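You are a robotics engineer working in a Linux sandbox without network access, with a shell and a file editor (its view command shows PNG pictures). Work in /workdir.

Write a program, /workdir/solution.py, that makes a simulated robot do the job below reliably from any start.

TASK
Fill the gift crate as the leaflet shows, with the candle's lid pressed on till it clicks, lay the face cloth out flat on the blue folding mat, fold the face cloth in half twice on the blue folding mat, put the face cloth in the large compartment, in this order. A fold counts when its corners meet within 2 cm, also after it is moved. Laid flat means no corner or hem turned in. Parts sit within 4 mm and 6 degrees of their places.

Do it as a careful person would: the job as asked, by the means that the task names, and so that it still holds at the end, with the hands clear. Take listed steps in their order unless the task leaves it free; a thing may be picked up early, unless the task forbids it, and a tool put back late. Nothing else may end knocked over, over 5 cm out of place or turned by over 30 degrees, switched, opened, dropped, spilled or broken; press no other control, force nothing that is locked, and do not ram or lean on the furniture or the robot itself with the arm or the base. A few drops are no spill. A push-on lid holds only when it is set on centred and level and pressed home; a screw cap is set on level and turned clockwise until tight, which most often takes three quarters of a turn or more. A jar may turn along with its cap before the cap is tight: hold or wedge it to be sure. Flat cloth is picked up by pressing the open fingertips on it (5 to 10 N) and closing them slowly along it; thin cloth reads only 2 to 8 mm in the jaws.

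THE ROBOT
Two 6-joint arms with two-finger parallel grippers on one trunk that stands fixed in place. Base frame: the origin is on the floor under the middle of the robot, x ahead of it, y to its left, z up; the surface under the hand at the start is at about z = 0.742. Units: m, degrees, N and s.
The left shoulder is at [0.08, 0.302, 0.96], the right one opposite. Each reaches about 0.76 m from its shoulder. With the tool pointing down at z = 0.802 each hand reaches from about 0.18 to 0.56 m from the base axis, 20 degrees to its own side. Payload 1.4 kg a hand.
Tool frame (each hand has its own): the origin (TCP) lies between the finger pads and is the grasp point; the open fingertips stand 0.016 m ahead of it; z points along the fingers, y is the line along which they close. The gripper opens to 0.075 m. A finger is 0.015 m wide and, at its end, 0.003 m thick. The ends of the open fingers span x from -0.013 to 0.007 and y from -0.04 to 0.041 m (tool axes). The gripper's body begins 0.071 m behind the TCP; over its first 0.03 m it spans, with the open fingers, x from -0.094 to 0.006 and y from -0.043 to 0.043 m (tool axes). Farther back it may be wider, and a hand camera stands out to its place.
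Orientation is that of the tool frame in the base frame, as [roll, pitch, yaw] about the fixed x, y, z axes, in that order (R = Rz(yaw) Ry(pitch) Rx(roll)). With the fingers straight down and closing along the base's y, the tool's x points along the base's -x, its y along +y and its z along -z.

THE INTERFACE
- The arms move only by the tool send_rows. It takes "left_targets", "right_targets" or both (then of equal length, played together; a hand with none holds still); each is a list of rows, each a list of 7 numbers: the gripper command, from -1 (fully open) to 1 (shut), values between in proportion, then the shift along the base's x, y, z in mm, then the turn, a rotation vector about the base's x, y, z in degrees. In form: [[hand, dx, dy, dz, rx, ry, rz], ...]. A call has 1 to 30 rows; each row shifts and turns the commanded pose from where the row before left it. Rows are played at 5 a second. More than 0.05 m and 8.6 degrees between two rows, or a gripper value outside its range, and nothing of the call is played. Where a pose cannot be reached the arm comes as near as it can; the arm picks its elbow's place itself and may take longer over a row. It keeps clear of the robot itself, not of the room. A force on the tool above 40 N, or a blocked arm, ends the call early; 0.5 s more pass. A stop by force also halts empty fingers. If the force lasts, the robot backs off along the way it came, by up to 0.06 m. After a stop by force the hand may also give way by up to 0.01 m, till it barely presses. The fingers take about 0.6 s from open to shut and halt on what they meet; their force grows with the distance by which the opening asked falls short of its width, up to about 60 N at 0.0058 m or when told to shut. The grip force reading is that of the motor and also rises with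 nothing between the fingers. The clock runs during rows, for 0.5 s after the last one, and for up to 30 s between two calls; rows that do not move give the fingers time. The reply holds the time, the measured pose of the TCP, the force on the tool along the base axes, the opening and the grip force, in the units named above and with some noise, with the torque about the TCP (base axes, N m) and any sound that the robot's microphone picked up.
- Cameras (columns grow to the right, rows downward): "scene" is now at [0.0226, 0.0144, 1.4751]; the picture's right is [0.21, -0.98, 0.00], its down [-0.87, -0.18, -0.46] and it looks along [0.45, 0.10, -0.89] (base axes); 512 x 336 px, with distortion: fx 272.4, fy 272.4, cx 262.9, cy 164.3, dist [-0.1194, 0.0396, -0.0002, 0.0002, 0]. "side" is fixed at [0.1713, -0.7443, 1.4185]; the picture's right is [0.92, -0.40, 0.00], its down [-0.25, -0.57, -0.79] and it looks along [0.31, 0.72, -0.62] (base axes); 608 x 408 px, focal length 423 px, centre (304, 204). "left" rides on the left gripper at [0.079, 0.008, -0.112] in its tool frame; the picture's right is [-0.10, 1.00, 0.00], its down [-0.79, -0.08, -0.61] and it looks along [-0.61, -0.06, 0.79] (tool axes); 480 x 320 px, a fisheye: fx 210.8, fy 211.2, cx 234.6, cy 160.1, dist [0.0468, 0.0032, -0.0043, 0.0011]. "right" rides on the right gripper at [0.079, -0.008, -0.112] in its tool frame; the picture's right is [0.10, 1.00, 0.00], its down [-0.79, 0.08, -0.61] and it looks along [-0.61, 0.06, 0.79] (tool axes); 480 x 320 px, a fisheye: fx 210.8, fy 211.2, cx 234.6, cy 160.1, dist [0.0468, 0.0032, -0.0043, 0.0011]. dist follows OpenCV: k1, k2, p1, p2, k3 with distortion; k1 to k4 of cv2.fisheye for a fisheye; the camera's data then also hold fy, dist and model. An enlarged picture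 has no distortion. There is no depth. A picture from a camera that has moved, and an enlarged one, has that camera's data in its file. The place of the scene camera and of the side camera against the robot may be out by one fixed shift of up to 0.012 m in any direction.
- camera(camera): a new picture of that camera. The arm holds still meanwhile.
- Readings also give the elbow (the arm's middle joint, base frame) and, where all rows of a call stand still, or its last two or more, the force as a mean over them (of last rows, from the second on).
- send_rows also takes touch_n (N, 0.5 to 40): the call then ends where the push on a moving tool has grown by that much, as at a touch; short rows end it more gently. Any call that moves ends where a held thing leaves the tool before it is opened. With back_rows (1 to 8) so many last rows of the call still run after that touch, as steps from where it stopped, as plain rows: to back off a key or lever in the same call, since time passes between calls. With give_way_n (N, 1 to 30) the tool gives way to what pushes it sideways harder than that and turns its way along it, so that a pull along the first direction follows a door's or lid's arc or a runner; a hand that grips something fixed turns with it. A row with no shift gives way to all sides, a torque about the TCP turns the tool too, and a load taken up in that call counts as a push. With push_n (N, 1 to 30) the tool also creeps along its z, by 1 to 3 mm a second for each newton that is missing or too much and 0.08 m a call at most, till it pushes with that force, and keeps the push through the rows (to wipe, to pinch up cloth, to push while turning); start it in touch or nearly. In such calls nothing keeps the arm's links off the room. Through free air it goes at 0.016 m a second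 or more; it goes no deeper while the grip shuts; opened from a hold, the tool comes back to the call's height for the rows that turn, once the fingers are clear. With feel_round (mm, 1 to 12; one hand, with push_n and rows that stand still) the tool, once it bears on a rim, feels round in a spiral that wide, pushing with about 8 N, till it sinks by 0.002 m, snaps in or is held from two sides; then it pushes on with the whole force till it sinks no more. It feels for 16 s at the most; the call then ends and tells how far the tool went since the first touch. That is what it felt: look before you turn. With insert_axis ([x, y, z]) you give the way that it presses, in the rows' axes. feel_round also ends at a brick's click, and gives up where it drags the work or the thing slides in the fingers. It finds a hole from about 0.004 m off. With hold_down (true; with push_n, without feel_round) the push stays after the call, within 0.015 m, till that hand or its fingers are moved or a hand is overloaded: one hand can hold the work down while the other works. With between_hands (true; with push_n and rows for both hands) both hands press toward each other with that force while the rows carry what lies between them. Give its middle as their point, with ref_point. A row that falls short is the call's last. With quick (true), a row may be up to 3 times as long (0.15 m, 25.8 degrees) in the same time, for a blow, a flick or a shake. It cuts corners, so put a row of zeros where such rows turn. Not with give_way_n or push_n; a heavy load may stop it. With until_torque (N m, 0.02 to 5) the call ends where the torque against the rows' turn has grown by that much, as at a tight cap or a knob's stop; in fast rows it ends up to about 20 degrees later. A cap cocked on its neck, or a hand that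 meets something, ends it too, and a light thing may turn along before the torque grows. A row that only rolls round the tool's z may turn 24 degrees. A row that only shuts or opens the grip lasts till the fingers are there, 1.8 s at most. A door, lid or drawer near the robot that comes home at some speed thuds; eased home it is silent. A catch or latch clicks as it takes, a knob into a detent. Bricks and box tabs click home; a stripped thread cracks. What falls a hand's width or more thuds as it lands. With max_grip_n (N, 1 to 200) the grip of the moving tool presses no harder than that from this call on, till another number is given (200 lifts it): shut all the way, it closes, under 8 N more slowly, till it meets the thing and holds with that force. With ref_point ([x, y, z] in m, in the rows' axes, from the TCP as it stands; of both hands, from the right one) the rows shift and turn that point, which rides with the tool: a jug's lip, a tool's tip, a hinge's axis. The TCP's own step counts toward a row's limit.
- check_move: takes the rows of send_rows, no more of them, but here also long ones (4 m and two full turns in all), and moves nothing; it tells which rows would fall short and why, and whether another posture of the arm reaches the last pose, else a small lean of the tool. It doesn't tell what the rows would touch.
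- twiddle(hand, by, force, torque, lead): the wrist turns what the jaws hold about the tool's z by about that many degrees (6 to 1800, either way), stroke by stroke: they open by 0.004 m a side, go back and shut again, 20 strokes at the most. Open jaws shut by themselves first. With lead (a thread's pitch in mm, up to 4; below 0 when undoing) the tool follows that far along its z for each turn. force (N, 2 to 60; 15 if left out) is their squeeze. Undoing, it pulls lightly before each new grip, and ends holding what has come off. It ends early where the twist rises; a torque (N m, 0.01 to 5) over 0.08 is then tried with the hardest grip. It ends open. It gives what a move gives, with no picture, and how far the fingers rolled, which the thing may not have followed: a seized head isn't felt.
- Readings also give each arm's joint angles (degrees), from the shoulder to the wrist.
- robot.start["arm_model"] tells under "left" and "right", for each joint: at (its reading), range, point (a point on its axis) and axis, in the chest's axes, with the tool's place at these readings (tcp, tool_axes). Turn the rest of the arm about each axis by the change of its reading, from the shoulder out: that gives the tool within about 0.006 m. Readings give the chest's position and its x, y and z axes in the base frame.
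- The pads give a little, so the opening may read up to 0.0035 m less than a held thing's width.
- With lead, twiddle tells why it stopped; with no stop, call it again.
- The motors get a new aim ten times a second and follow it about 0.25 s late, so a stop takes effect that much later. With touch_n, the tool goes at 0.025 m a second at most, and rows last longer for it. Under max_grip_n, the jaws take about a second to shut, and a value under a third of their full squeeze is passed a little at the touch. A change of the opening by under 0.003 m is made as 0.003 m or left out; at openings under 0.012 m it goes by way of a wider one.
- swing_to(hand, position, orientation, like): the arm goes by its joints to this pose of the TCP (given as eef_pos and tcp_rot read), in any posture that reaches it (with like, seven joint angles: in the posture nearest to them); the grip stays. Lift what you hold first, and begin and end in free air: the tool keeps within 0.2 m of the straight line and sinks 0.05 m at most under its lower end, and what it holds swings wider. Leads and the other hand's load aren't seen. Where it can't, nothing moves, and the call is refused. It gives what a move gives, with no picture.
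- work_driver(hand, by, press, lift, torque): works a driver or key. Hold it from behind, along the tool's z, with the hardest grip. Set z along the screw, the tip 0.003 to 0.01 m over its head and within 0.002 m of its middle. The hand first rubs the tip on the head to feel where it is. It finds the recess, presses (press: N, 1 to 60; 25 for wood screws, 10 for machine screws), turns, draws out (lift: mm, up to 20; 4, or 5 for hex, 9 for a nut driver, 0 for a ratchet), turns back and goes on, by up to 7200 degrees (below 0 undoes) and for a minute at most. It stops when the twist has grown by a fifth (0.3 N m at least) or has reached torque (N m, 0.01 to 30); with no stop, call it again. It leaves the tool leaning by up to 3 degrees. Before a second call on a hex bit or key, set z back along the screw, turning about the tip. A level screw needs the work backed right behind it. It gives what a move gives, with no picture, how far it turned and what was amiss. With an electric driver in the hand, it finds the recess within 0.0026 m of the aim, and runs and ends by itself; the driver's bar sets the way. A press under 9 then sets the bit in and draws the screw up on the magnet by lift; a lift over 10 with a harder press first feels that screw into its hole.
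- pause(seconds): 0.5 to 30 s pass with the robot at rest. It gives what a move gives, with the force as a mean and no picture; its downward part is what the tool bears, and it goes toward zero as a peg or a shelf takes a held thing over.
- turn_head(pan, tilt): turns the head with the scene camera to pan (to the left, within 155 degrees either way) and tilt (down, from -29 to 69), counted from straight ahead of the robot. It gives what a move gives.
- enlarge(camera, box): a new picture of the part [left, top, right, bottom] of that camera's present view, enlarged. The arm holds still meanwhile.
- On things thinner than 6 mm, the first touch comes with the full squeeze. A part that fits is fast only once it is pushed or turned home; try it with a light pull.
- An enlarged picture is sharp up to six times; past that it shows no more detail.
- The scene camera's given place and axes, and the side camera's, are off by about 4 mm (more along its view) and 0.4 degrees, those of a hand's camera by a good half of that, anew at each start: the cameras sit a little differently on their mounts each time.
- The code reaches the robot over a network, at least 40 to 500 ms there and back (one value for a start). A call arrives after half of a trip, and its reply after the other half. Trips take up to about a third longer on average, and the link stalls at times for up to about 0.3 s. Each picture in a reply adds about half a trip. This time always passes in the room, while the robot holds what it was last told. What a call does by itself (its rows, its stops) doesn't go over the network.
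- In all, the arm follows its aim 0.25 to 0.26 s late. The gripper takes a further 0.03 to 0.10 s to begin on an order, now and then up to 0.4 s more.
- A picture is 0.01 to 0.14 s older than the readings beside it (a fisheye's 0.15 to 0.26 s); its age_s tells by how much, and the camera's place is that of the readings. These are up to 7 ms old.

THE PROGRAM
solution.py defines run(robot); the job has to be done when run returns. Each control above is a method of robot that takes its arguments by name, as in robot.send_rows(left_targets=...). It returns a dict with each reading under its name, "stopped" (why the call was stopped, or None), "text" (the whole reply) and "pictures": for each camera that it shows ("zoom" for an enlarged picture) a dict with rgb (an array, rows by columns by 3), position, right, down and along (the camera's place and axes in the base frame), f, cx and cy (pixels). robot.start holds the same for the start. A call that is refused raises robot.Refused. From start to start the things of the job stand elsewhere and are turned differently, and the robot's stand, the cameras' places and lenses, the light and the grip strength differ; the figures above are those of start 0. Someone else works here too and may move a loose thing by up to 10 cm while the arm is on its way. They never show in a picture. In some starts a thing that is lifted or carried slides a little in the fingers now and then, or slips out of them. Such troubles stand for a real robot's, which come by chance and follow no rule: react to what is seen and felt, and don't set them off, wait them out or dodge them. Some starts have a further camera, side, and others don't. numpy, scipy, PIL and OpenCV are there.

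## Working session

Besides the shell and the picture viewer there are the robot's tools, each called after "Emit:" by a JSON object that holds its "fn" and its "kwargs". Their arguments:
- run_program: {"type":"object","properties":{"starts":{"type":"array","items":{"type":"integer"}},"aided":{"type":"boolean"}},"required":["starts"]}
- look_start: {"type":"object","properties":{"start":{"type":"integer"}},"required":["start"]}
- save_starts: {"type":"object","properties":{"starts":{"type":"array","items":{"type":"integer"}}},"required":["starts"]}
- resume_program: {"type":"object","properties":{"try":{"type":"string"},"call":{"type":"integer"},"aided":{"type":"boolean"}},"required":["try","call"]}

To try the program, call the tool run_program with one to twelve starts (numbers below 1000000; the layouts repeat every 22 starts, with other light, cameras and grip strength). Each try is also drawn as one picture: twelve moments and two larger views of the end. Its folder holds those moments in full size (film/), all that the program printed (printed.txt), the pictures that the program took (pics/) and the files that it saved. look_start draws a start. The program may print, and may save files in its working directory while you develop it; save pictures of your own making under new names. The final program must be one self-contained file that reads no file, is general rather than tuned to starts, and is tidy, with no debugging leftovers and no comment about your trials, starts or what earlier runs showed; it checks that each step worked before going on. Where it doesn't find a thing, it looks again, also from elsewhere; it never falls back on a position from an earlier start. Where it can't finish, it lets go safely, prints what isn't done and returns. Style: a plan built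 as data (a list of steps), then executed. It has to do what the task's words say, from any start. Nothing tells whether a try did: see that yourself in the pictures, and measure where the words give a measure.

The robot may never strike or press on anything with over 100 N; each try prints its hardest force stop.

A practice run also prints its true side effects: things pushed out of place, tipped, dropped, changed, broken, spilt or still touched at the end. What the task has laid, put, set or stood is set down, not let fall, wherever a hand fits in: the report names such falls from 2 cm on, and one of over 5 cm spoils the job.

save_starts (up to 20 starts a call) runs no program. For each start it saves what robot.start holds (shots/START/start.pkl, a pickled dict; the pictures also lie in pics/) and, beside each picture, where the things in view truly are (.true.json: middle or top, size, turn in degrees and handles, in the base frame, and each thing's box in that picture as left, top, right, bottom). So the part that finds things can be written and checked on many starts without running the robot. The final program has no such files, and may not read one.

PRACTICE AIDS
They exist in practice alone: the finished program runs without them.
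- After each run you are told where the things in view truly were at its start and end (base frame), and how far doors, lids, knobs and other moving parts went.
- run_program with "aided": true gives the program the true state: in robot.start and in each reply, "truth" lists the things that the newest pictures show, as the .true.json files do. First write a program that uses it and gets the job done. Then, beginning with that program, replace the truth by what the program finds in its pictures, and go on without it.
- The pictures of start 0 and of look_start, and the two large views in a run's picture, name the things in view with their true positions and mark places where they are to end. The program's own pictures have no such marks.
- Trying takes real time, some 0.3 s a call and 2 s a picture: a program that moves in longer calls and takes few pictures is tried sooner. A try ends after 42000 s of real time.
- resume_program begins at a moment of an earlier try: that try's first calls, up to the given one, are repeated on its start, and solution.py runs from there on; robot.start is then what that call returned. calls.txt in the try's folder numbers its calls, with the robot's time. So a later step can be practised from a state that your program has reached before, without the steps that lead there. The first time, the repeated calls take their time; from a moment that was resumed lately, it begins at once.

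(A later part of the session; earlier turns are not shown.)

```bash
cd /workdir; ls; wc src/*.py; cat src/i_cloth.py
```

```text
dev
pics
runs
shots
solution.py
src
src_014
src_015
start0
view
   207    869   7350 src/a_geom.py
   242   1245  10634 src/b_view.py
   287   1893  14756 src/c_parts.py
   242   1238  11452 src/d_rig.py
   266   1883  13396 src/e_plan.py
   158    867   7894 src/f_bench.py
   325   1992  17252 src/g_crate.py
    74    458   3952 src/h_outline.py
   266   1695  14317 src/i_cloth.py
  2067  12140 101003 total


# ---------------------------------------------------------------- handling the cloth

HOVER = 0.07
PINCH_FORCE = 8
IRONING_WIDTH = 0.024
TUNE = dict(skew=25, fskew=25, lean=45, lean2=45, bite=0.03, inset2=0.05, bite2=0.034, stretch=0.003, clear=0.003, hang=-0.17)


@dataclass
class Nip:
    """A pinch: where the outer finger meets the cloth's edge, the way into the cloth, and how much of it is gathered.

    The inner finger stays on its spot, the anchor, while the outer one pushes the edge up into a ridge against it.
    """
    edge: np.ndarray
    inward: np.ndarray
    bite: float
    layers: int = 1

    def __post_init__(self):
        self.thickness = self.layers * CLOTH_THICKNESS
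        self.width = self.bite + max(0.008, self.thickness)
        self.anchor = at_height(self.edge + self.bite * self.inward, MAT_Z)
        self.facing = bearing(-self.inward)
        self.lean = -np.degrees(np.arcsin(self.thickness / self.width))
        self.station = Station(self.anchor - self.width / 2 * self.inward, self.facing, self.lean, (9, 0), self.width)

    def stroke(self, points, facing, lean):
        """Stations from this pinch through the points, turning on the way to the facing and the lean."""
        way = np.cumsum(norm(np.diff([self.anchor] + points, axis=0)))
        stations = [Station(point, self.facing + min(1, 2 * share) * wrap(facing - self.facing),
                            self.lean + share * (lean - self.lean), (30, 45)) for point, share in zip(points, way / way[-1])]
        stations[-1].width = IRONING_WIDTH
        return [self.station] + stations


def corner_nip(corner, sense, skew):
    """A pinch on the hem clockwise (sense 1) or counter-clockwise (-1) of the corner, skewed toward its diagonal."""
    normal = about(UP, -45 * sense) @ corner.outward
    inset = 0.02 - 0.018 * skew / 45
    return Nip(corner.point + inset * sense * np.cross(normal, UP), about(UP, skew * sense) @ -normal, TUNE["bite"] + skew / 9000)


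def folding(nip, onto, lean):
    """Stations that carry the pinched edge over in an arc and lay it on the edge opposite."""
    arc = ((0.05, 0.03), (0.22, 0.078), (0.5, 0.1), (0.78, 0.075), (0.95, 0.035), (1, 2 * nip.thickness + TUNE["clear"]))
    points = [nip.anchor + share * (onto.anchor - nip.anchor) + height * UP for share, height in arc]
    return nip.stroke(points, bearing(onto.inward), lean)


@dataclass
class Stroke:
    """What one hand does with the cloth: its pinch, its poses from there on, and the way it irons the ridge out."""
    cost: float
    arm: Arm
    nip: Nip
    poses: list
    ironing: np.ndarray


def cheapest(strokes):
    return min(strokes, key=lambda stroke: stroke.cost)


class Folder:
    """Spreads, folds and stows the face cloth."""

    def __init__(self, bench):
        self.bench, self.rig, self.arms = bench, bench.rig, bench.arms
        self.outline = None

    def look(self, layers=1):
        """Takes the cloth's outline from the head, with the hands out of the way."""
        self.bench.fixtures["heap"].pose = None
        self.bench.travel({})
        z = MAT_Z + layers * CLOTH_THICKNESS / 2
        rough = Outline(self.rig.look("scene"), z)
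        self.outline = Outline(self.rig.look("scene", rough.points, 0.03), z)
        return self.outline

    def plan(self, hand, nip, stations, ironing, cost=0.0):
        last = stations[-1]
        ironed = Station(last.point + ironing, last.facing, last.lean, last.give, last.width)
        effort, poses = plan_stroke(self.arms[hand], stations + [ironed], self.bench.things())
        return Stroke(cost + effort, self.arms[hand], nip, poses, ironing)

    def pinch(self, strokes):
        """Finds the edge anew from each hand, presses the open fingertips on it and closes them slowly."""
        rig = self.rig
        self.bench.travel({s.arm.hand: s.poses[0].raised(HOVER) for s in strokes},
                          {s.arm.hand: s.nip.width for s in strokes}, ease=4)
        tools, idle = {}, {}
        for s in strokes:
            rig.come_to_rest(s.arm)
            shift = self.outline.shift_in(rig.look(s.arm.hand), s.nip.edge)
            if shift is None:
                raise Failed("the face cloth is no longer where it was")
            tools[s.arm.hand], idle[s.arm.hand] = s.poses[0].shifted(shift), s.arm.force[2]
        if rig.move({hand: [tool.raised(0.015), tool.raised(-0.002)] for hand, tool in tools.items()}, 0.1, 2, rest=2, max_grip_n=200):
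            raise Failed("a hand was stopped on its way to the face cloth")
        for _ in range(3):
            missing = {hand: PINCH_FORCE + idle[hand] - self.arms[hand].force[2] for hand in tools}
            if max(map(abs, missing.values())) < 2.5:
                break
            rig.move({hand: self.arms[hand].aim.raised(-np.clip(missing[hand] / 1500, -0.003, 0.006)) for hand in tools}, rest=2)
        shut = {s.arm.hand: s.arm.aim.shifted(s.nip.inward * (s.nip.width / 2 - s.nip.thickness)) for s in strokes}
        for s in strokes:
            felt = np.clip(s.arm.pose(TIP)[2] - s.poses[0](TIP)[2], -0.004, 0.004)
            s.poses = [pose.raised(felt) for pose in s.poses]
        if rig.move(shut, rows=6, widths=dict.fromkeys(shut, 0.0), rest=1):
            rig.grip(dict.fromkeys(shut, 0.0))

    def carry(self, strokes):
        """Takes the hands through their poses; if the cloth slips from one of them, the other still lays it down."""
        first = 1
        for _ in range(3):
            stopped = self.rig.move({s.arm.hand: s.poses[first:-1] for s in strokes}, 0.14, ease=2)
            if not stopped:
                return
            print(f"face cloth: {stopped}")
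            self.rig.call("pause", seconds=0.5)
            holding = [s for s in strokes if s.arm.opening > 0.001]
            if not holding:
                break
            gaps = [norm(pose.p - holding[0].arm.pose.p) for pose in holding[0].poses[first:-1]]
            first = min(first + np.argmin(gaps) + 1, len(holding[0].poses) - 2)
        raise Failed("the face cloth could not be carried all the way")

    def let_go(self, strokes):
        """Opens the jaws and draws the trailing finger over the ridge that they held."""
        self.rig.grip({s.arm.hand: s.arm.opening + IRONING_WIDTH - 0.004 for s in strokes})
        self.rig.move({s.arm.hand: s.poses[-1] for s in strokes}, 0.06)
        self.free_hands()

    def free_hands(self):
        """Lowers what cloth is still held, opens the jaws and lifts the hands clear."""
        rig = self.rig
        holding = {hand: arm.aim.at_height(MAT_Z + 0.05) for hand, arm in self.arms.items()
                   if arm.width == 0 and arm.opening > 0.001 and arm.pose.p[2] > MAT_Z + 0.07}
        if holding:
            rig.move(holding, 0.12)
        shut = {hand: arm.opening + IRONING_WIDTH for hand, arm in self.arms.items() if arm.width == 0}
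        if shut:
            rig.grip(shut)
        low = {hand: arm.aim.at_height(MAT_Z + 0.11) for hand, arm in self.arms.items() if arm.aim.p[2] < MAT_Z + 0.1}
        if low:
            rig.move(low, 0.15)
        for arm in self.arms.values():
            rig.take_bearings(arm)

    def perform(self, *strokes):
        if max(stroke.cost for stroke in strokes) == np.inf:
            raise Failed("there is no way to take the face cloth as it lies")
        self.pinch(strokes)
        if any(s.arm.opening < 0.0034 * (s.nip.layers - 0.55) for s in strokes):
            self.rig.move({s.arm.hand: s.poses[0].raised(0.002) for s in strokes}, rows=3,
                          widths={s.arm.hand: s.nip.width for s in strokes})
            raise Failed("the jaws did not get hold of the face cloth")
        self.carry(strokes)
        self.let_go(strokes)

    def lies_flat(self):
        quad, mat = self.outline.quad(), self.bench.mat
        points = np.array([quad[key].point for key in (("far", "left"), ("near", "left"), ("near", "right"), ("far", "right"))])
        return (self.outline.area > 0.9 * CLOTH_SIDE ** 2 and max(corner.flaw for corner in quad.values()) < 1.5
                and norm(points - np.roll(points, 1, 0)).min() > 0.93 * CLOTH_SIDE
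                and (np.abs(mat.local(points)[:, :2]) < MAT_HALF + 0.003).all())

    def laying(self, hand, corner, sense):
        """The stroke that hangs the cloth from this corner over the mat's near edge and draws it to the far one."""
        mat, side = self.bench.mat, SIDE[hand]
        place = Corner(mat((CLOTH_SIDE / 2 - 0.006, side * (CLOTH_SIDE / 2 + TUNE["stretch"]), 0)), mat.R @ unit((1, side, 0)), 0)
        strokes = []
        for skew in sorted({TUNE["skew"], max(TUNE["skew"], 35), 45}):
            nip, end = corner_nip(corner, sense, skew), corner_nip(place, side, skew)
            x, y, _ = mat.local(end.anchor)
            hang = TUNE["hang"]
            lay = list(mat([(hang + 0.04, y, 0.3), (hang, y, 0.29), (hang + 0.005, y, 0.25), (-0.11, y, 0.19),
                            (0, y, 0.1), (x - 0.03, y, 0.035), (x, y, CLOTH_THICKNESS + TUNE["clear"])]))
            lift = [nip.anchor + 0.04 * UP, at_height(0.6 * nip.anchor + 0.4 * lay[0], MAT_Z + 0.2)]
            stations = nip.stroke(lift + lay, end.facing + 180 * (sense != side), 0)
            strokes.append(self.plan(hand, nip, stations, -0.045 * end.inward, corner.flaw + (skew - TUNE["skew"]) / 10))
        return cheapest(strokes)

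    def dragging(self, corner, spot, height):
        """The stroke that lifts the corner so high and trails it to the spot."""
        nip, way = corner_nip(corner, 1, 30), unit(at_height(spot - corner.point, 0))
        start = at_height(corner.point, MAT_Z)
        points = [nip.anchor + 0.02 * UP, start + height * UP, (start + spot) / 2 + (0.01 + height / 3) * UP, spot + 0.007 * UP]
        return cheapest(self.plan(hand, nip, nip.stroke(points, bearing(way) - 15, 0), 0.04 * way, corner.flaw) for hand in HANDS)

    def neighbours(self):
        """Pairs of sharp corners that may be the ends of one hem, as corner and sense for each hand, best first."""
        corners, pairs = self.outline.corners, []
        for i, first in enumerate(corners):
            between = np.inf
            for second in corners[i + 1:] + corners[:i]:
                flaw, gap = max(first.flaw, second.flaw), second.point - first.point
                if flaw < min(2.5, between - 0.3) and 0.13 < norm(gap) < 1.05 * CLOTH_SIDE and abs(gap[1]) > 0.08:
                    ends = ((second, 1), (first, -1))
                    pairs.append((first.flaw + second.flaw - 5 * gap[1], dict(zip(HANDS, ends if gap[1] > 0 else ends[::-1]))))
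                between = min(between, second.flaw)
        return [pair for _, pair in sorted(pairs, key=lambda item: item[0])]

    def next_spreading(self, attempt):
        """The strokes that lay the cloth out by two corners, bring one of these within reach, or shake more of them free."""
        for pair in self.neighbours()[:3]:
            strokes = [self.laying(hand, *pair[hand]) for hand in HANDS]
            stuck = [stroke.arm.hand for stroke in strokes if stroke.cost > 2.2 + pair[stroke.arm.hand][0].flaw]
            if not stuck:
                return strokes
            corner, base = pair[stuck[0]][0], self.arms[stuck[0]].chain.base
            x = np.clip(corner.point[0], 0.3, 0.42)
            spot = np.array([x, base[1] - SIDE[stuck[0]] * np.sqrt(0.48 ** 2 - (x - base[0]) ** 2), MAT_Z])
            if (spot - corner.point)[1] * SIDE[stuck[0]] > -0.02:
                stroke = self.dragging(corner, spot, 0.02)
                if stroke.cost < np.inf:
                    return [stroke]
            if max(stroke.cost for stroke in strokes) < np.inf:
                return strokes
        mat, corners = self.bench.mat, sorted(self.outline.corners, key=lambda corner: corner.flaw)[:3]
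        return [cheapest(self.dragging(corner, mat((0.02 + 0.03 * (attempt % 3), -0.1 * np.sign(mat.local(corner.point)[1]), 0)), 0.3)
                         for corner in corners)]

    def spread(self):
        for attempt in range(10):
            self.look()
            if self.lies_flat():
                return
            try:
                self.perform(*self.next_spreading(attempt))
            except Failed as failure:
                print(f"face cloth: {failure}")
                self.free_hands()
        raise Failed("the face cloth does not come out flat")

    def first_fold(self):
        """The strokes that lay the far corners on the near ones."""
        quad, strokes = self.outline.quad(), []
        for hand, side in SIDE.items():
            options = []
            for skew in sorted({TUNE["fskew"], max(TUNE["fskew"], 35), 45}):
                nip, onto = corner_nip(quad["far", hand], side, skew), corner_nip(quad["near", hand], -side, skew)
                options.append(self.plan(hand, nip, folding(nip, onto, TUNE["lean"]), -0.045 * onto.inward, (skew - TUNE["fskew"]) / 10))
            strokes.append(cheapest(options))
        return strokes

    def side_nip(self, hand, share, bite, layers):
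        """A pinch on the left or right edge of the folded cloth, that share of the way from its near end."""
        quad = self.outline.quad()
        near, far = quad["near", hand].point, quad["far", hand].point
        return Nip(self.outline.nearest(near + share * (far - near)), SIDE[hand] * np.cross(unit(far - near), UP), bite, layers)

    def second_fold(self):
        """The stroke that lays the right end on the left one, which leaves the crease toward the crate."""
        nip, onto = (self.side_nip(hand, TUNE["inset2"] / 0.14, TUNE["bite2"], 2) for hand in ("right", "left"))
        return [cheapest(self.plan(hand, nip, folding(nip, onto, TUNE["lean2"]), -0.045 * onto.inward) for hand in HANDS)]

    def stowing(self):
        """The stroke that takes the folded cloth by its crease and trails it over the crate's wall."""
        nip, crate = self.side_nip("right", 0.5, 0.04, 4), self.bench.parts["crate"].pose
        points = [nip.anchor + 0.05 * UP, nip.anchor + 0.11 * UP - 0.05 * nip.inward]
        points += list(crate([(-0.034, y, z) for y, z in ((0.085, 0.115), (0.005, 0.08), (-0.027, 0.045), (-0.035, 0.016))]))
        return [self.plan("right", nip, nip.stroke(points, crate.yaw - 90, -10), 0.03 * UP)]
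```

```bash
cd /workdir; cat src/h_outline.py; cat dev/x.py; cat dev/job.py; cat dev/clothlog.py; cat dev/lg.sh
```

```text
# ---------------------------------------------------------------- seeing the cloth

CLOTH_SIDE = 0.28
CLOTH_THICKNESS = 0.004
ENDS = {"far": 1.0, "near": -1.0}


@dataclass
class Corner:
    """A corner of the cloth's outline, the way it points, and its flaw: under 1 where it is sharp and square."""
    point: np.ndarray
    outward: np.ndarray
    flaw: float


class Outline:
    """The outline of the cloth in one picture: a point every millimetre, counter-clockwise seen from above."""

    def __init__(self, view, z):
        mask = largest_blob(cv2.GaussianBlur(np.float32(view.mask("cloth")), (0, 0), 1) > 0.5)
        if mask.sum() < 300:
            raise Failed("the face cloth is not to be seen")
        contour = max(cv2.findContours(np.uint8(mask), cv2.RETR_EXTERNAL, cv2.CHAIN_APPROX_NONE)[0], key=len)[:, 0]
        points = view.on_plane(ndimage.gaussian_filter1d(np.float64(contour), 1, 0, mode="wrap"), z)
        way = np.cumsum(norm(points - np.roll(points, 1, 0)))
        self.points = np.stack([np.interp(np.arange(0, way[-1], 0.001), way, x, period=way[-1]) for x in points.T], 1)
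        self.area = cv2.contourArea(np.float32(self.points[:, :2]))
        self.middle = self.points.mean(0)
        self.normals = np.cross(unit(self.ahead(3) - self.ahead(-3)), UP)
        beside = view.project(self.points + 0.005 * self.normals)
        self.free = view.lookup(~view.fingers, beside)
        self.corners = self.find_corners()

    def ahead(self, millimetres):
        return np.roll(self.points, -millimetres, 0)

    def turning(self, near, far):
        """The angle by which the outline turns between its stretches so far before and behind each point."""
        before, after = self.ahead(-near) - self.ahead(-far), self.ahead(far) - self.ahead(near)
        return wrap(bearing(after.T) - bearing(before.T))

    def find_corners(self):
        tight, wide = self.turning(0, 6), self.turning(5, 20)
        hidden = ndimage.uniform_filter1d(np.float64(~self.free), 41, mode="wrap")
        flaws = np.maximum(68 - tight, 0) / 15 + ((wide - 88) / 25) ** 2 + ((self.turning(20, 45) - 95) / 65) ** 2 + 5 * hidden
        outward = unit(unit(self.ahead(-5) - self.ahead(-25)) + unit(self.ahead(5) - self.ahead(25)))
        peaks = (tight == ndimage.maximum_filter1d(tight, 25, mode="wrap")) & (wide > 35)
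        return [Corner(self.points[i], outward[i], flaws[i]) for i in np.flatnonzero(peaks)]

    def quad(self):
        """The four outermost corners of a cloth that lies about square to the robot, by end and side."""
        points = {(end, hand): self.points[np.argmax(self.points @ (x, y, 0))] for end, x in ENDS.items() for hand, y in SIDE.items()}
        quad = {}
        for (end, hand), point in points.items():
            sides = [unit(point - other) for key, other in points.items() if (key[0] == end) != (key[1] == hand)]
            flaw = min((corner.flaw for corner in self.corners if norm(corner.point - point) < 0.006), default=9)
            quad[end, hand] = Corner(point, unit(sum(sides)), flaw)
        return quad

    def nearest(self, point):
        return self.points[np.argmin(norm(self.points - point))]

    def shift_in(self, view, point):
        """How far off the edge near the point shows in another picture; None if it isn't there any more."""
        near = np.flatnonzero(self.free & (norm(self.points - point) < 0.06))[::3]
        steps = np.arange(-0.012, 0.0121, 0.001)
        shifts = np.array([(x, y, 0) for x in steps for y in steps])
        evidence = (2.0 * view.mask("cloth") - 1) * ~view.fingers
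        votes = np.concatenate([np.sign(depth) * view.lookup(evidence, view.project(
            shifts[:, None] + (self.points - depth * self.normals)[near])) for depth in (-0.005, -0.0015, 0.0015, 0.005)], 1)
        scores = votes.sum(1) / (np.abs(votes).sum(1) + 5) - 8 * norm(shifts)
        return shifts[scores.argmax()] if scores.max() > 0.35 else None
from clothlog import *
VAR={22:dict(skew=25,fskew=25),23:dict(skew=10,fskew=10),24:dict(skew=45,fskew=45),25:dict(skew=25,fskew=10,lean=15,lean2=15),
     27:dict(skew=45,fskew=35),30:dict(skew=10,fskew=25,inset2=.065),31:dict(skew=25,fskew=45,bite2=.04),57:dict(skew=35,fskew=35,inset2=.065,bite2=.04)}
@trial
def run(rec):
    if START not in VAR:
        b=begin(rec,330,3); b.calibrate(); k=Packer(b); b.survey()
        for n in('divider','insert','candle','lid'): k.pack(n)
        return
    b=begin(rec,200,4); S.TUNE.update(VAR[START]); say=log_cloth(rec,b); b.calibrate(); b.survey()
    G=make_parts(); G['crate']=b.parts['crate']
    for n in ORDER: G[n].pose=G[FITS[n].host].pose@FITS[n].place; b.fixtures['g'+n]=G[n]
    f=Folder(b)
    def attempt(plan):
        try: f.perform(*plan()); return True
        except Failed as e: S.print(e); f.free_hands()
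    for i in range(4):
        f.look()
        if f.lies_flat() or i==3: break
        attempt(lambda:f.next_spreading(i))
    if f.outline.area<.82*.28**2: return
    for plan,layers in((f.first_fold,2),(f.second_fold,4),(f.stowing,4)):
        save_state(rec,b)
        for _ in range(2):
            ok=attempt(plan); f.look(layers)
            if ok: break
from instr import *
S=load(); globals().update({k:v for k,v in S.__dict__.items() if not k.startswith('__')})
START=int(os.getcwd().split('start')[-1]) if 'start' in os.getcwd() else 0
class Quit(BaseException): pass
def save_state(rec,b,extra=None):
    r=b.rig.robot; b.rig.robot=None
    pickle.dump((b,extra,rec.truth,rec.n),open('state_%d.pkl'%rec.n,'wb')); b.rig.robot=r; rec.log('CHECKPOINT',rec.n)
def begin(rec,seconds=1e9,troubles=99):
    ctx={}; w=instrument(S,rec,ctx); t0=rec.clock; n=[0]
    def pr(*a):
        rec.log('PRINT',*a); n[0]+=1
        if n[0]>troubles: raise Quit
    S.print=pr
    def guard(*a,**k):
        if rec.clock-t0>seconds: raise Quit
    w(S.Rig,'call',pre=guard)
    if rec.start['clock']>1:
        b,extra=restore(rec); del b.robot; b.rig.robot=rec
    else: b=S.Bench(rec)
    ctx['bench']=b; rec.wrap=w; return b
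def trial(fn):
    def f(rec):
        try: fn(rec)
        except Quit: rec.log('QUIT')
    return guarded(f)
ORDER=('divider','insert','lip balm','lotion','shower gel','candle','bath salts','lid')
from job import *
def log_cloth(rec,b,peek=True):
    w=rec.wrap; log=rec.log; mm=lambda v:(np.asarray(v)*1000).round().astype(int).tolist(); of=open('outlines.pkl','wb')
    def say(tag):
        t=rec.truth['face cloth']; log(' CLOTH',tag,mm(np.array(t['own_corners'])-rec.truth['blue folding mat']['top']),'top',round(1000*(t['top_z']-.742)),'open',t['lies_open'])
    def looked(o,f,layers=1):
        say('look'); q=o.quad(); pickle.dump((rec.n,o.points,b.rig.gains['scene'],(b.rig.head_seat.p,b.rig.head_seat.R),(b.mat.p,b.mat.R)),of); of.flush()
        log('  quad',[mm(b.mat.local(q[k].point)[:2]) for k in(('near','left'),('near','right'),('far','right'),('far','left'))],'area %.2f'%(o.area/.28**2),'corners',[(*mm(b.mat.local(c.point)[:2]),round(float(c.flaw),1)) for c in o.corners if c.flaw<3.5])
    w(S.Folder,'look',post=looked)
    def desc(s):
        def att(T):
            y=T.R[:,1]*np.sign(s.poses[0].R[:,1]@-s.nip.inward); return '%d/%d/%d'%(bearing(y),np.degrees(np.arcsin(y[2])),np.degrees(np.arctan2(-T.R[2,0],-T.R[2,2])))
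        return '%s %.1f %s %s > %s %s'%(s.arm.hand[0],s.cost,mm(b.mat.local(s.nip.anchor)[:2]),att(s.poses[0]),mm(b.mat.local(s.poses[-2](TIP))),att(s.poses[-2])) if s.cost<np.inf else s.arm.hand[0]+' NO@%d'%(len(s.poses)-1)
    w(S.Folder,'perform',pre=lambda f,*ss,**k:log('PERFORM',' | '.join(map(desc,ss))))
    w(S.Outline,'shift_in',post=lambda r,*a:log('  shift',None if r is None else mm(r[:2])))
    def hands(tag,pic):
        def f(*a,**k):
            ss=[x for x in a if isinstance(x,(tuple,list))][-1]
            log('  '+tag,' | '.join('%s o %.1f F %s tip %s'%(s.arm.hand[0],s.arm.opening*1000,s.arm.force.round(),mm(b.mat.local(s.arm.pose(TIP)))) for s in ss))
            if pic and peek:
                for s in ss: b.rig.look(s.arm.hand,s.arm.pose(TIP),pic)
                say(tag)
        return f
    w(S.Folder,'pinch',post=hands('pinched',.06)); w(S.Folder,'carry',post=hands('carried',.08))
    cur=[]
    w(S.Folder,'let_go',pre=lambda f,ss:cur.append(ss))
    w(S.Folder,'free_hands',pre=lambda f:cur and hands('ironed',.08)(cur.pop()))
    return say
# lg.sh 014_23 from to [exclude]; of two fits of one part in one picture only the better is shown
awk -F'[][ ]' -v a=$2 -v b=$3 '$2>=a && $2<=b' /workdir/runs/${1/_/_start}/log.txt | grep -vE "${4:-NOTHING}" | sed -E 's/ +/ /g; s/\[ /[/g; s/ \]/]/g; s/([ [-])0\./\1./g; s/^\[([0-9]+) [0-9]+s\]/\1/; s/ lag \[[^]]*\]//; s/\.([] ])/\1/g; s/track //; s/moved //; s/guide //' | cut -c1-130
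```

```bash
cd /workdir; cat src/a_geom.py | head -210; cat src/d_rig.py
```

```text
"""Packs the bath gift crate as its leaflet shows, then spreads, folds and stows the face cloth.

The grid of the folding mat is the common frame: the head camera and both arms are calibrated
against it, and all poses below are in that frame (close to the base frame), in metres.
"""
from dataclasses import dataclass, field

import cv2
import numpy as np
from scipy import ndimage
from scipy.spatial import cKDTree

cv2.setNumThreads(1)

HANDS = ("left", "right")
SIDE = {"left": 1.0, "right": -1.0}
EX, EY, UP = np.eye(3)


class Failed(Exception):
    """A step did not work."""


# ---------------------------------------------------------------- poses

def rotation(vector):
    return cv2.Rodrigues(np.asarray(vector, float))[0]


def rotvec(matrix):
    return cv2.Rodrigues(np.ascontiguousarray(matrix))[0].ravel()


def about(axis, degrees):
    return rotation(np.radians(degrees) * np.asarray(axis, float))


def norm(vector):
    return np.sqrt(np.einsum("...i,...i", vector, vector))


def dot(a, b):
    return (a * b).sum(-1)


def unit(vector):
    vector = np.asarray(vector, float)
    return vector / (norm(vector)[..., None] + 1e-12)


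def wrap(angle, period=360.0):
    return (angle + period / 2) % period - period / 2


def bearing(vector):
    return np.degrees(np.arctan2(vector[1], vector[0]))


def direction(degrees):
    return np.array([np.cos(np.radians(degrees)), np.sin(np.radians(degrees)), 0.0])


def at_height(point, z):
    return np.array([point[0], point[1], z])


def orthonormal(matrix):
    u, _, vt = np.linalg.svd(matrix)
    return u @ vt


def attitude(heading, tilt=0.0, roll=0.0):
    """Tool axes with the fingers down, then tilted toward the heading and rolled about themselves."""
    return about(UP, heading) @ about(EY, -tilt) @ np.diag([-1.0, 1.0, -1.0]) @ about(UP, roll)


class Pose:
    """A rigid placement, or an array of them. pose @ pose chains two, pose(points) places points."""

    def __init__(self, p=(0, 0, 0), R=None):
        self.p = np.array(p, float)
        self.R = np.eye(3) if R is None else R

    def __matmul__(self, other):
        return Pose((self.R @ other.p[..., None])[..., 0] + self.p, self.R @ other.R)

    def __call__(self, points):
        return np.asarray(points, float) @ self.R.swapaxes(-1, -2) + (self.p[:, None] if self.p.ndim > 1 else self.p)

    def __getitem__(self, index):
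        return Pose(self.p[index], self.R[index])

    def inv(self):
        return Pose(-self.R.T @ self.p, self.R.T)

    def local(self, points):
        return (np.asarray(points, float) - self.p) @ self.R

    def shifted(self, offset):
        return Pose(self.p + offset, self.R)

    def raised(self, height):
        return self.shifted(UP * height)

    def at_height(self, z):
        return Pose(at_height(self.p, z), self.R)

    def nudged(self, twist):
        """Moved by a shift and a rotation vector, both in its own axes."""
        return Pose(self(twist[:3]), self.R @ rotation(twist[3:6]))

    def twist_to(self, other):
        return np.r_[self.local(other.p), rotvec(self.R.T @ other.R)]

    def toward(self, other, share):
        return self.nudged(share * self.twist_to(other))

    def angle_to(self, other):
        return np.degrees(norm(rotvec(self.R.T @ other.R)))

    @property
    def yaw(self):
        return bearing(self.R[:, 0])

    @property
    def lean(self):
        return np.degrees(np.arccos(np.clip(self.R[2, 2], -1, 1)))


def level(point, yaw=0.0):
    return Pose(point, about(UP, yaw))


def stack(poses):
    return Pose([pose.p for pose in poses], np.array([pose.R for pose in poses]))


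# ---------------------------------------------------------------- arm kinematics

class Chain:
    """Closed-form kinematics of one arm (yaw, three pitches, wrist yaw, roll), from its arm model.

    Joint values are in radians, counted from the posture in which the model was given.
    """

    def __init__(self, model, chest):
        used = [i for i, axis in enumerate(model["axis"]) if norm(axis) > 0.5]
        self.axes = unit(np.array(model["axis"])[used])
        self.points = np.array(model["point"])[used] + chest
        self.tool = Pose(np.array(model["tcp"]) + chest, orthonormal(np.array(model["tool_axes"]).T))
        self.limits = np.radians(np.array(model["range"])[used] - np.array(model["at"])[used, None])
        self.base = self.points[0]
        self.side = unit(at_height(self.axes[1], 0))
        self.axes[1:4] = self.side
        self.axes[5] = self.tool.R[:, 2] * np.sign(self.axes[5] @ self.tool.R[:, 2])
        self.out = np.cross(self.side, UP)
        roll_axis = self.tool.R[:, 2]
        wrist = self.points[5] + roll_axis * ((self.points[4] - self.points[5]) @ roll_axis)
        wrist -= self.side * ((wrist - self.base) @ self.side)
        self.points[4:] = wrist
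        self.wrist = self.tool.local(wrist)
        flat = (self.points[1:5] - self.base) @ (UP + 1j * self.out)
        self.shoulder, self.links = flat[0], np.diff(flat)

    def frames(self, q):
        """The tool's pose, and a point and the direction of each joint's axis."""
        R, t = np.eye(3), np.zeros(3)
        points, axes = np.empty((6, 3)), np.empty((6, 3))
        for i in range(6):
            points[i], axes[i] = R @ self.points[i] + t, R @ self.axes[i]
            R = R @ rotation(self.axes[i] * q[i])
            t = points[i] - R @ self.points[i]
        return Pose(t, R) @ self.tool, points, axes

    def forward(self, q):
        return self.frames(q)[0]

    def inverse(self, pose, zeros=0.0):
        """Joint values for the poses, and the least margin in degrees to a limit or a straight elbow."""
        wrist = pose.R @ self.wrist + pose.p - self.base
        out = unit(wrist * (1, 1, 0))
        side, plane, first_plane = np.cross(UP, out), UP + 1j * out, UP + 1j * self.out
        x, y, z = np.moveaxis(pose.R, -1, 0)
        x0, y0, z0 = self.tool.R.T
        pitch = np.angle(dot(z, plane) / (z0 @ first_plane))
        span = dot(wrist, plane) - self.shoulder - self.links[2] * np.exp(1j * pitch)
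        upper, fore = np.abs(self.links[:2])
        cosine = (abs(span) ** 2 - upper ** 2 - fore ** 2) / (2 * upper * fore)
        bend = np.arccos(np.clip(cosine, -1, 0.992))
        lift = np.angle(span) - np.angle(upper + fore * np.exp(1j * bend))
        shoulder = lift - np.angle(self.links[0])
        elbow = lift + bend - np.angle(self.links[1]) - shoulder
        hinge0 = self.axes[4]
        hinge = (np.conj((hinge0 @ first_plane) * np.exp(1j * pitch))[..., None] * plane).real
        q = np.stack([np.arctan2(out @ self.side, out @ self.out) * self.axes[0, 2],
                      shoulder, elbow, pitch - shoulder - elbow,
                      (np.arcsin(np.clip(dot(z, side), -1, 1)) - np.arcsin(z0 @ self.side))
                      * np.sign(np.cross(hinge0, z0) @ self.side),
                      np.angle((hinge0 @ (x0 + 1j * y0)) / dot(hinge, x + 1j * y)) * np.sign(self.axes[5] @ z0)], -1)
        q = q - zeros
        return q, np.minimum(self.margin(q), np.degrees(bend / 2 - 10 * np.maximum(cosine - 0.992, 0)) - 4)

    def margin(self, q):
        return np.degrees(np.minimum(q - self.limits[:, 0], self.limits[:, 1] - q).min(-1))

    def clip(self, q):
        return np.clip(q, self.limits[:, 0] + 0.003, self.limits[:, 1] - 0.003)


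# ---------------------------------------------------------------- the robot

FULL_OPENING = 0.075

# how far friction keeps each motor behind its command, and how far the play in its gears keeps the link behind that
FRICTION_LAG = np.radians([0.07, 0.3, 0.22, 0.62, 0.45, 0.55])
GEAR_PLAY = np.radians([0.14, 0.11, 0.06, 0.05, 0.10, 0.09])


def read_pose(reply, hand):
    roll, pitch, yaw = reply[hand + "_tcp_rot"]
    return Pose(reply[hand + "_eef_pos"], about(UP, yaw) @ about(EY, pitch) @ about(EX, roll))


class Arm:
    """One arm: its readings, its standing command, its load, and the map from readings to true poses.

    The map has zero errors of the joints, sag of the pitch joints under the hand's weight,
    a shift of the arm's base, and the seat of the hand camera.
    """

    PRIOR = np.r_[np.radians([0.7, 0.7, 0.7, 4, 1.5, 4]), 0.01, 0.01, 0.04,
                  [0.015] * 3, [0.004] * 3, np.radians([0.3] * 3)]
    USUAL = np.r_[np.zeros(8), 0.055, np.zeros(9)]

    def __init__(self, hand, start):
        self.hand = hand
        self.chain = Chain(start["arm_model"][hand], np.array(start["chest position"]))
        self.update(start)
        self.sense = np.zeros(6, int)
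        self.lags = np.outer([0, 1, -1], FRICTION_LAG)
        self.restart(self.reading, adrift=False)
        self.width = FULL_OPENING
        self.load = self.held = None
        self.lens = View(start["pictures"][hand])
        self.nominal_mount = self.reading.inv() @ self.lens.reported
        self.errors = self.USUAL.copy()
        self.sightings = []

    def update(self, reply):
        self.reading = read_pose(reply, self.hand)
        self.opening = reply[self.hand + "_opening"]
        self.force = np.array(reply.get(self.hand + "_mean force", reply[self.hand + "_wrist_force"]))

    def restart(self, command, adrift):
        """Takes the robot's standing command to be this pose; adrift, that is only roughly so."""
        self.command, self.adrift = command, adrift
        self.wanted = self.chain.inverse(command)[0] - self.sense * GEAR_PLAY

    def _bend(self, q, errors):
        pose, points, axes = self.chain.frames(q)
        levers = np.cross(axes[1:4], pose((-0.04, 0, -0.13)) - points[1:4]) @ -UP
        return errors[:6] + np.r_[0, errors[6:9] * (levers - (0.35, 0.25, 0.07)), 0, 0]

    def _true(self, q, errors):
        return self.chain.forward(q + self._bend(q, errors)).shifted(errors[9:12])

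    def pose_at(self, q):
        """The true pose of the tool at these joint angles."""
        return self._true(q, self.errors)

    def joints_for(self, pose):
        """Joint angles that bring the tool truly to the pose, or near it, and the margin left in degrees."""
        q, margin = self.chain.inverse(pose.shifted(-self.errors[9:12]), self.errors[:6])
        return self.chain.clip(q + self.errors[:6] - self._bend(q, self.errors)), margin

    def margin(self, poses):
        return self.chain.inverse(poses.shifted(-self.errors[9:12]), self.errors[:6])[1]

    @property
    def joints(self):
        return self.chain.inverse(self.reading)[0] - self.sense * GEAR_PLAY

    @property
    def lag(self):
        return self.chain.inverse(self.command)[0] - self.chain.inverse(self.reading)[0]

    @property
    def pose(self):
        return self.pose_at(self.joints)

    @property
    def aim(self):
        return self.pose_at(self.wanted)

    @property
    def camera(self):
        return self.pose @ self.nominal_mount.nudged(self.errors[12:])

    def learn(self, camera):
        """Refits the map with the camera's true pose at the present readings."""
        self.sightings.append((self.joints, camera))
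        noise = np.repeat([0.0004, np.radians(0.09)], 3)

        def misfit(errors):
            back = self.nominal_mount.nudged(errors[12:]).inv()
            return np.concatenate([self._true(q, errors).twist_to(seen @ back) / noise for q, seen in self.sightings])

        self.errors = solve(misfit, self.PRIOR, self.errors, spread=6.0, rounds=3, usual=self.USUAL)

    def commands_for(self, poses):
        """Commands that take the tool through the true poses: each joint's leads it by its friction and play."""
        commands, reached = [], self.joints
        for pose in poses:
            self.wanted = self.joints_for(pose)[0]
            step = self.wanted - reached
            moving = (step * self.sense > 0) | (np.abs(step) > 0.2 * (FRICTION_LAG + GEAR_PLAY))
            self.sense = np.where(moving, np.sign(step), self.sense).astype(int)
            reached = np.where(moving, self.wanted, reached)
            lead = self.lags[self.sense, range(6)] + self.sense * GEAR_PLAY
            commands.append(self.chain.forward(self.chain.clip(self.wanted + lead)))
        return commands


class Rig:
    """Moves the arms to true poses and takes pictures with known camera poses."""

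    def __init__(self, robot):
        self.robot = robot
        self.arms = {hand: Arm(hand, robot.start) for hand in HANDS}
        self.head = View(robot.start["pictures"]["scene"])
        self.head_seat = Pose()
        self.reply = robot.start
        self.snapped = False
        self.gains = dict.fromkeys(("scene",) + HANDS, 1.0)

    def call(self, control, **arguments):
        try:
            reply = getattr(self.robot, control)(**arguments)
        except self.robot.Refused as refusal:
            raise Failed(f"the robot refused {control}: {refusal}") from None
        if "left_eef_pos" in reply:
            self.reply = reply
            self.snapped |= "snap" in reply["text"] or "click" in reply["text"]
            for arm in self.arms.values():
                arm.update(reply)
        return reply

    def turn_head(self, pan, tilt):
        self.call("turn_head", pan=float(pan), tilt=float(tilt))
        self.head = self.look("scene")
        return self.head

    def balance(self, camera, view, table_points):
        gains = view.white_balance(table_points)
        view.tint(gains)
        self.gains[camera] = self.gains[camera] * gains

    def place_camera(self, camera, view):
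        view.pose = view.reported @ self.head_seat if camera == "scene" else self.arms[camera].camera
        return view

    def look(self, camera, at=None, margin=0.0):
        """A picture of the camera's whole view, or an enlarged one of the points `at` with a margin."""
        arm = self.arms.get(camera)
        if at is None:
            picture = self.call("camera", camera=camera)["pictures"][camera]
        else:
            lens, at = self.place_camera(camera, arm.lens if arm else self.head), np.atleast_2d(at)
            pixels, pad = lens.project(at), (margin * lens.focal[0] / norm(at - lens.pose.p))[:, None]
            low = np.clip((pixels - pad).min(0), 0, lens.size - 30)
            high = np.clip((pixels + pad).max(0), low + 30, lens.size)
            picture = self.call("enlarge", camera=camera, box=[int(x) for x in (*low, *high)])["pictures"]["zoom"]
        view = View(picture, self.gains[camera])
        if arm:
            arm.reading = view.reported @ arm.nominal_mount.inv()
        return self.place_camera(camera, view)

    def play(self, commands, rest=0, widths=None, **options):
        """Sends each hand through a list of motor poses, its jaws going evenly to `widths`, then rests some rows.

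        Returns why it stopped early, if it did.
        """
        rows = {}
        for hand, poses in commands.items():
            arm = self.arms[hand]
            ramp = np.linspace(arm.width, (widths or {}).get(hand, arm.width), len(poses) + 1)[1:]
            arm.width = (widths or {}).get(hand, arm.width)
            grips = np.clip(1 - 2 * np.r_[ramp, [arm.width] * rest] / FULL_OPENING, -1, 1)
            steps = [np.r_[(b.p - a.p) * 1000, np.degrees(rotvec(b.R @ a.R.T))]
                     for a, b in zip([arm.command] + poses, poses)] + [np.zeros(6)] * rest
            rows[hand + "_targets"] = np.c_[grips, steps]
        pieces = 1 + np.max([(norm(r[:, 1:4]) / 49, norm(r[:, 4:]) / 8.5) for r in rows.values()], (0, 1)).astype(int)
        rows = {key: np.repeat(np.c_[r[:, 0], r[:, 1:] / pieces[:, None]], pieces, 0).tolist() for key, r in rows.items()}
        for first in range(0, pieces.sum(), 30):
            reply = self.call("send_rows", **{key: r[first:first + 30] for key, r in rows.items()}, **options)
            stopped = reply["stopped"] or ("out of reach" if "out of reach" in reply["text"] else None)
            if stopped or "push_n" in options:
                for hand in commands:
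                    self.arms[hand].restart(self.arms[hand].reading, adrift=True)
                return stopped
        for hand, poses in commands.items():
            if poses:
                self.arms[hand].command = poses[-1]
        return None

    def move(self, paths, speed=0.23, ease=0, rows=1, **options):
        """Moves the hands together through their lists of true poses; returns why it stopped early, if it did.

        The end is drawn out over `ease` more rows, since joints that stop at speed swing past their aim and stick.
        """
        paths = {hand: [self.arms[hand].aim] + (path if isinstance(path, list) else [path])
                 for hand, path in paths.items()}
        poses = {hand: path[:1] for hand, path in paths.items()}
        for leg in range(1, max(len(path) for path in paths.values())):
            ends = {hand: (path[min(leg - 1, len(path) - 1)], path[min(leg, len(path) - 1)])
                    for hand, path in paths.items()}
            count = int(np.ceil(max(max(norm(b.p - a.p) / (0.2 * speed), a.angle_to(b) / 8, rows)
                                    for a, b in ends.values())))
            for hand, (a, b) in ends.items():
                poses[hand] += [a.toward(b, i / count) for i in range(1, count + 1)]
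        for way in poses.values() if ease else ():
            end = way[-1]
            for i in range(max(1, len(way) - 3), len(way)):
                way[i] = way[i - 1].toward(way[i], 0.7)
            way += [end.toward(way[-1], (i / ease) ** 2.5) for i in reversed(range(ease))]
        return self.play({hand: self.arms[hand].commands_for(way[1:]) for hand, way in poses.items()}, **options)

    def come_to_rest(self, arm):
        """In free air, waits for the joints to catch up, and notes how far friction keeps them behind."""
        if (np.abs(arm.lag) > FRICTION_LAG + 0.025).any():
            self.call("pause", seconds=0.7)
        arm.lags[arm.sense, range(6)] += 0.25 * np.clip(arm.lag - arm.lags[arm.sense, range(6)], -0.003, 0.003)

    def guide(self, arm, path, speed=0.1, **options):
        """Moves one hand, which must not be stopped on its way."""
        stopped = self.move({arm.hand: path}, speed, **options)
        if stopped:
            raise Failed(f"the {arm.hand} hand was stopped: {stopped}")

    def take_bearings(self, arm):
        """In free air, fixes a standing command that a stop or a push has left unknown."""
        if arm.adrift:
            hand, before = arm.hand, self.reply
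            self.call("swing_to", hand=hand, position=before[hand + "_eef_pos"], orientation=before[hand + "_tcp_rot"],
                      like=before[hand + "_joint angles"])
            arm.restart(read_pose(before, hand), adrift=False)

    def grip(self, widths, rows=1, **options):
        return self.play({hand: [] for hand in widths}, rows, widths, **options)
```

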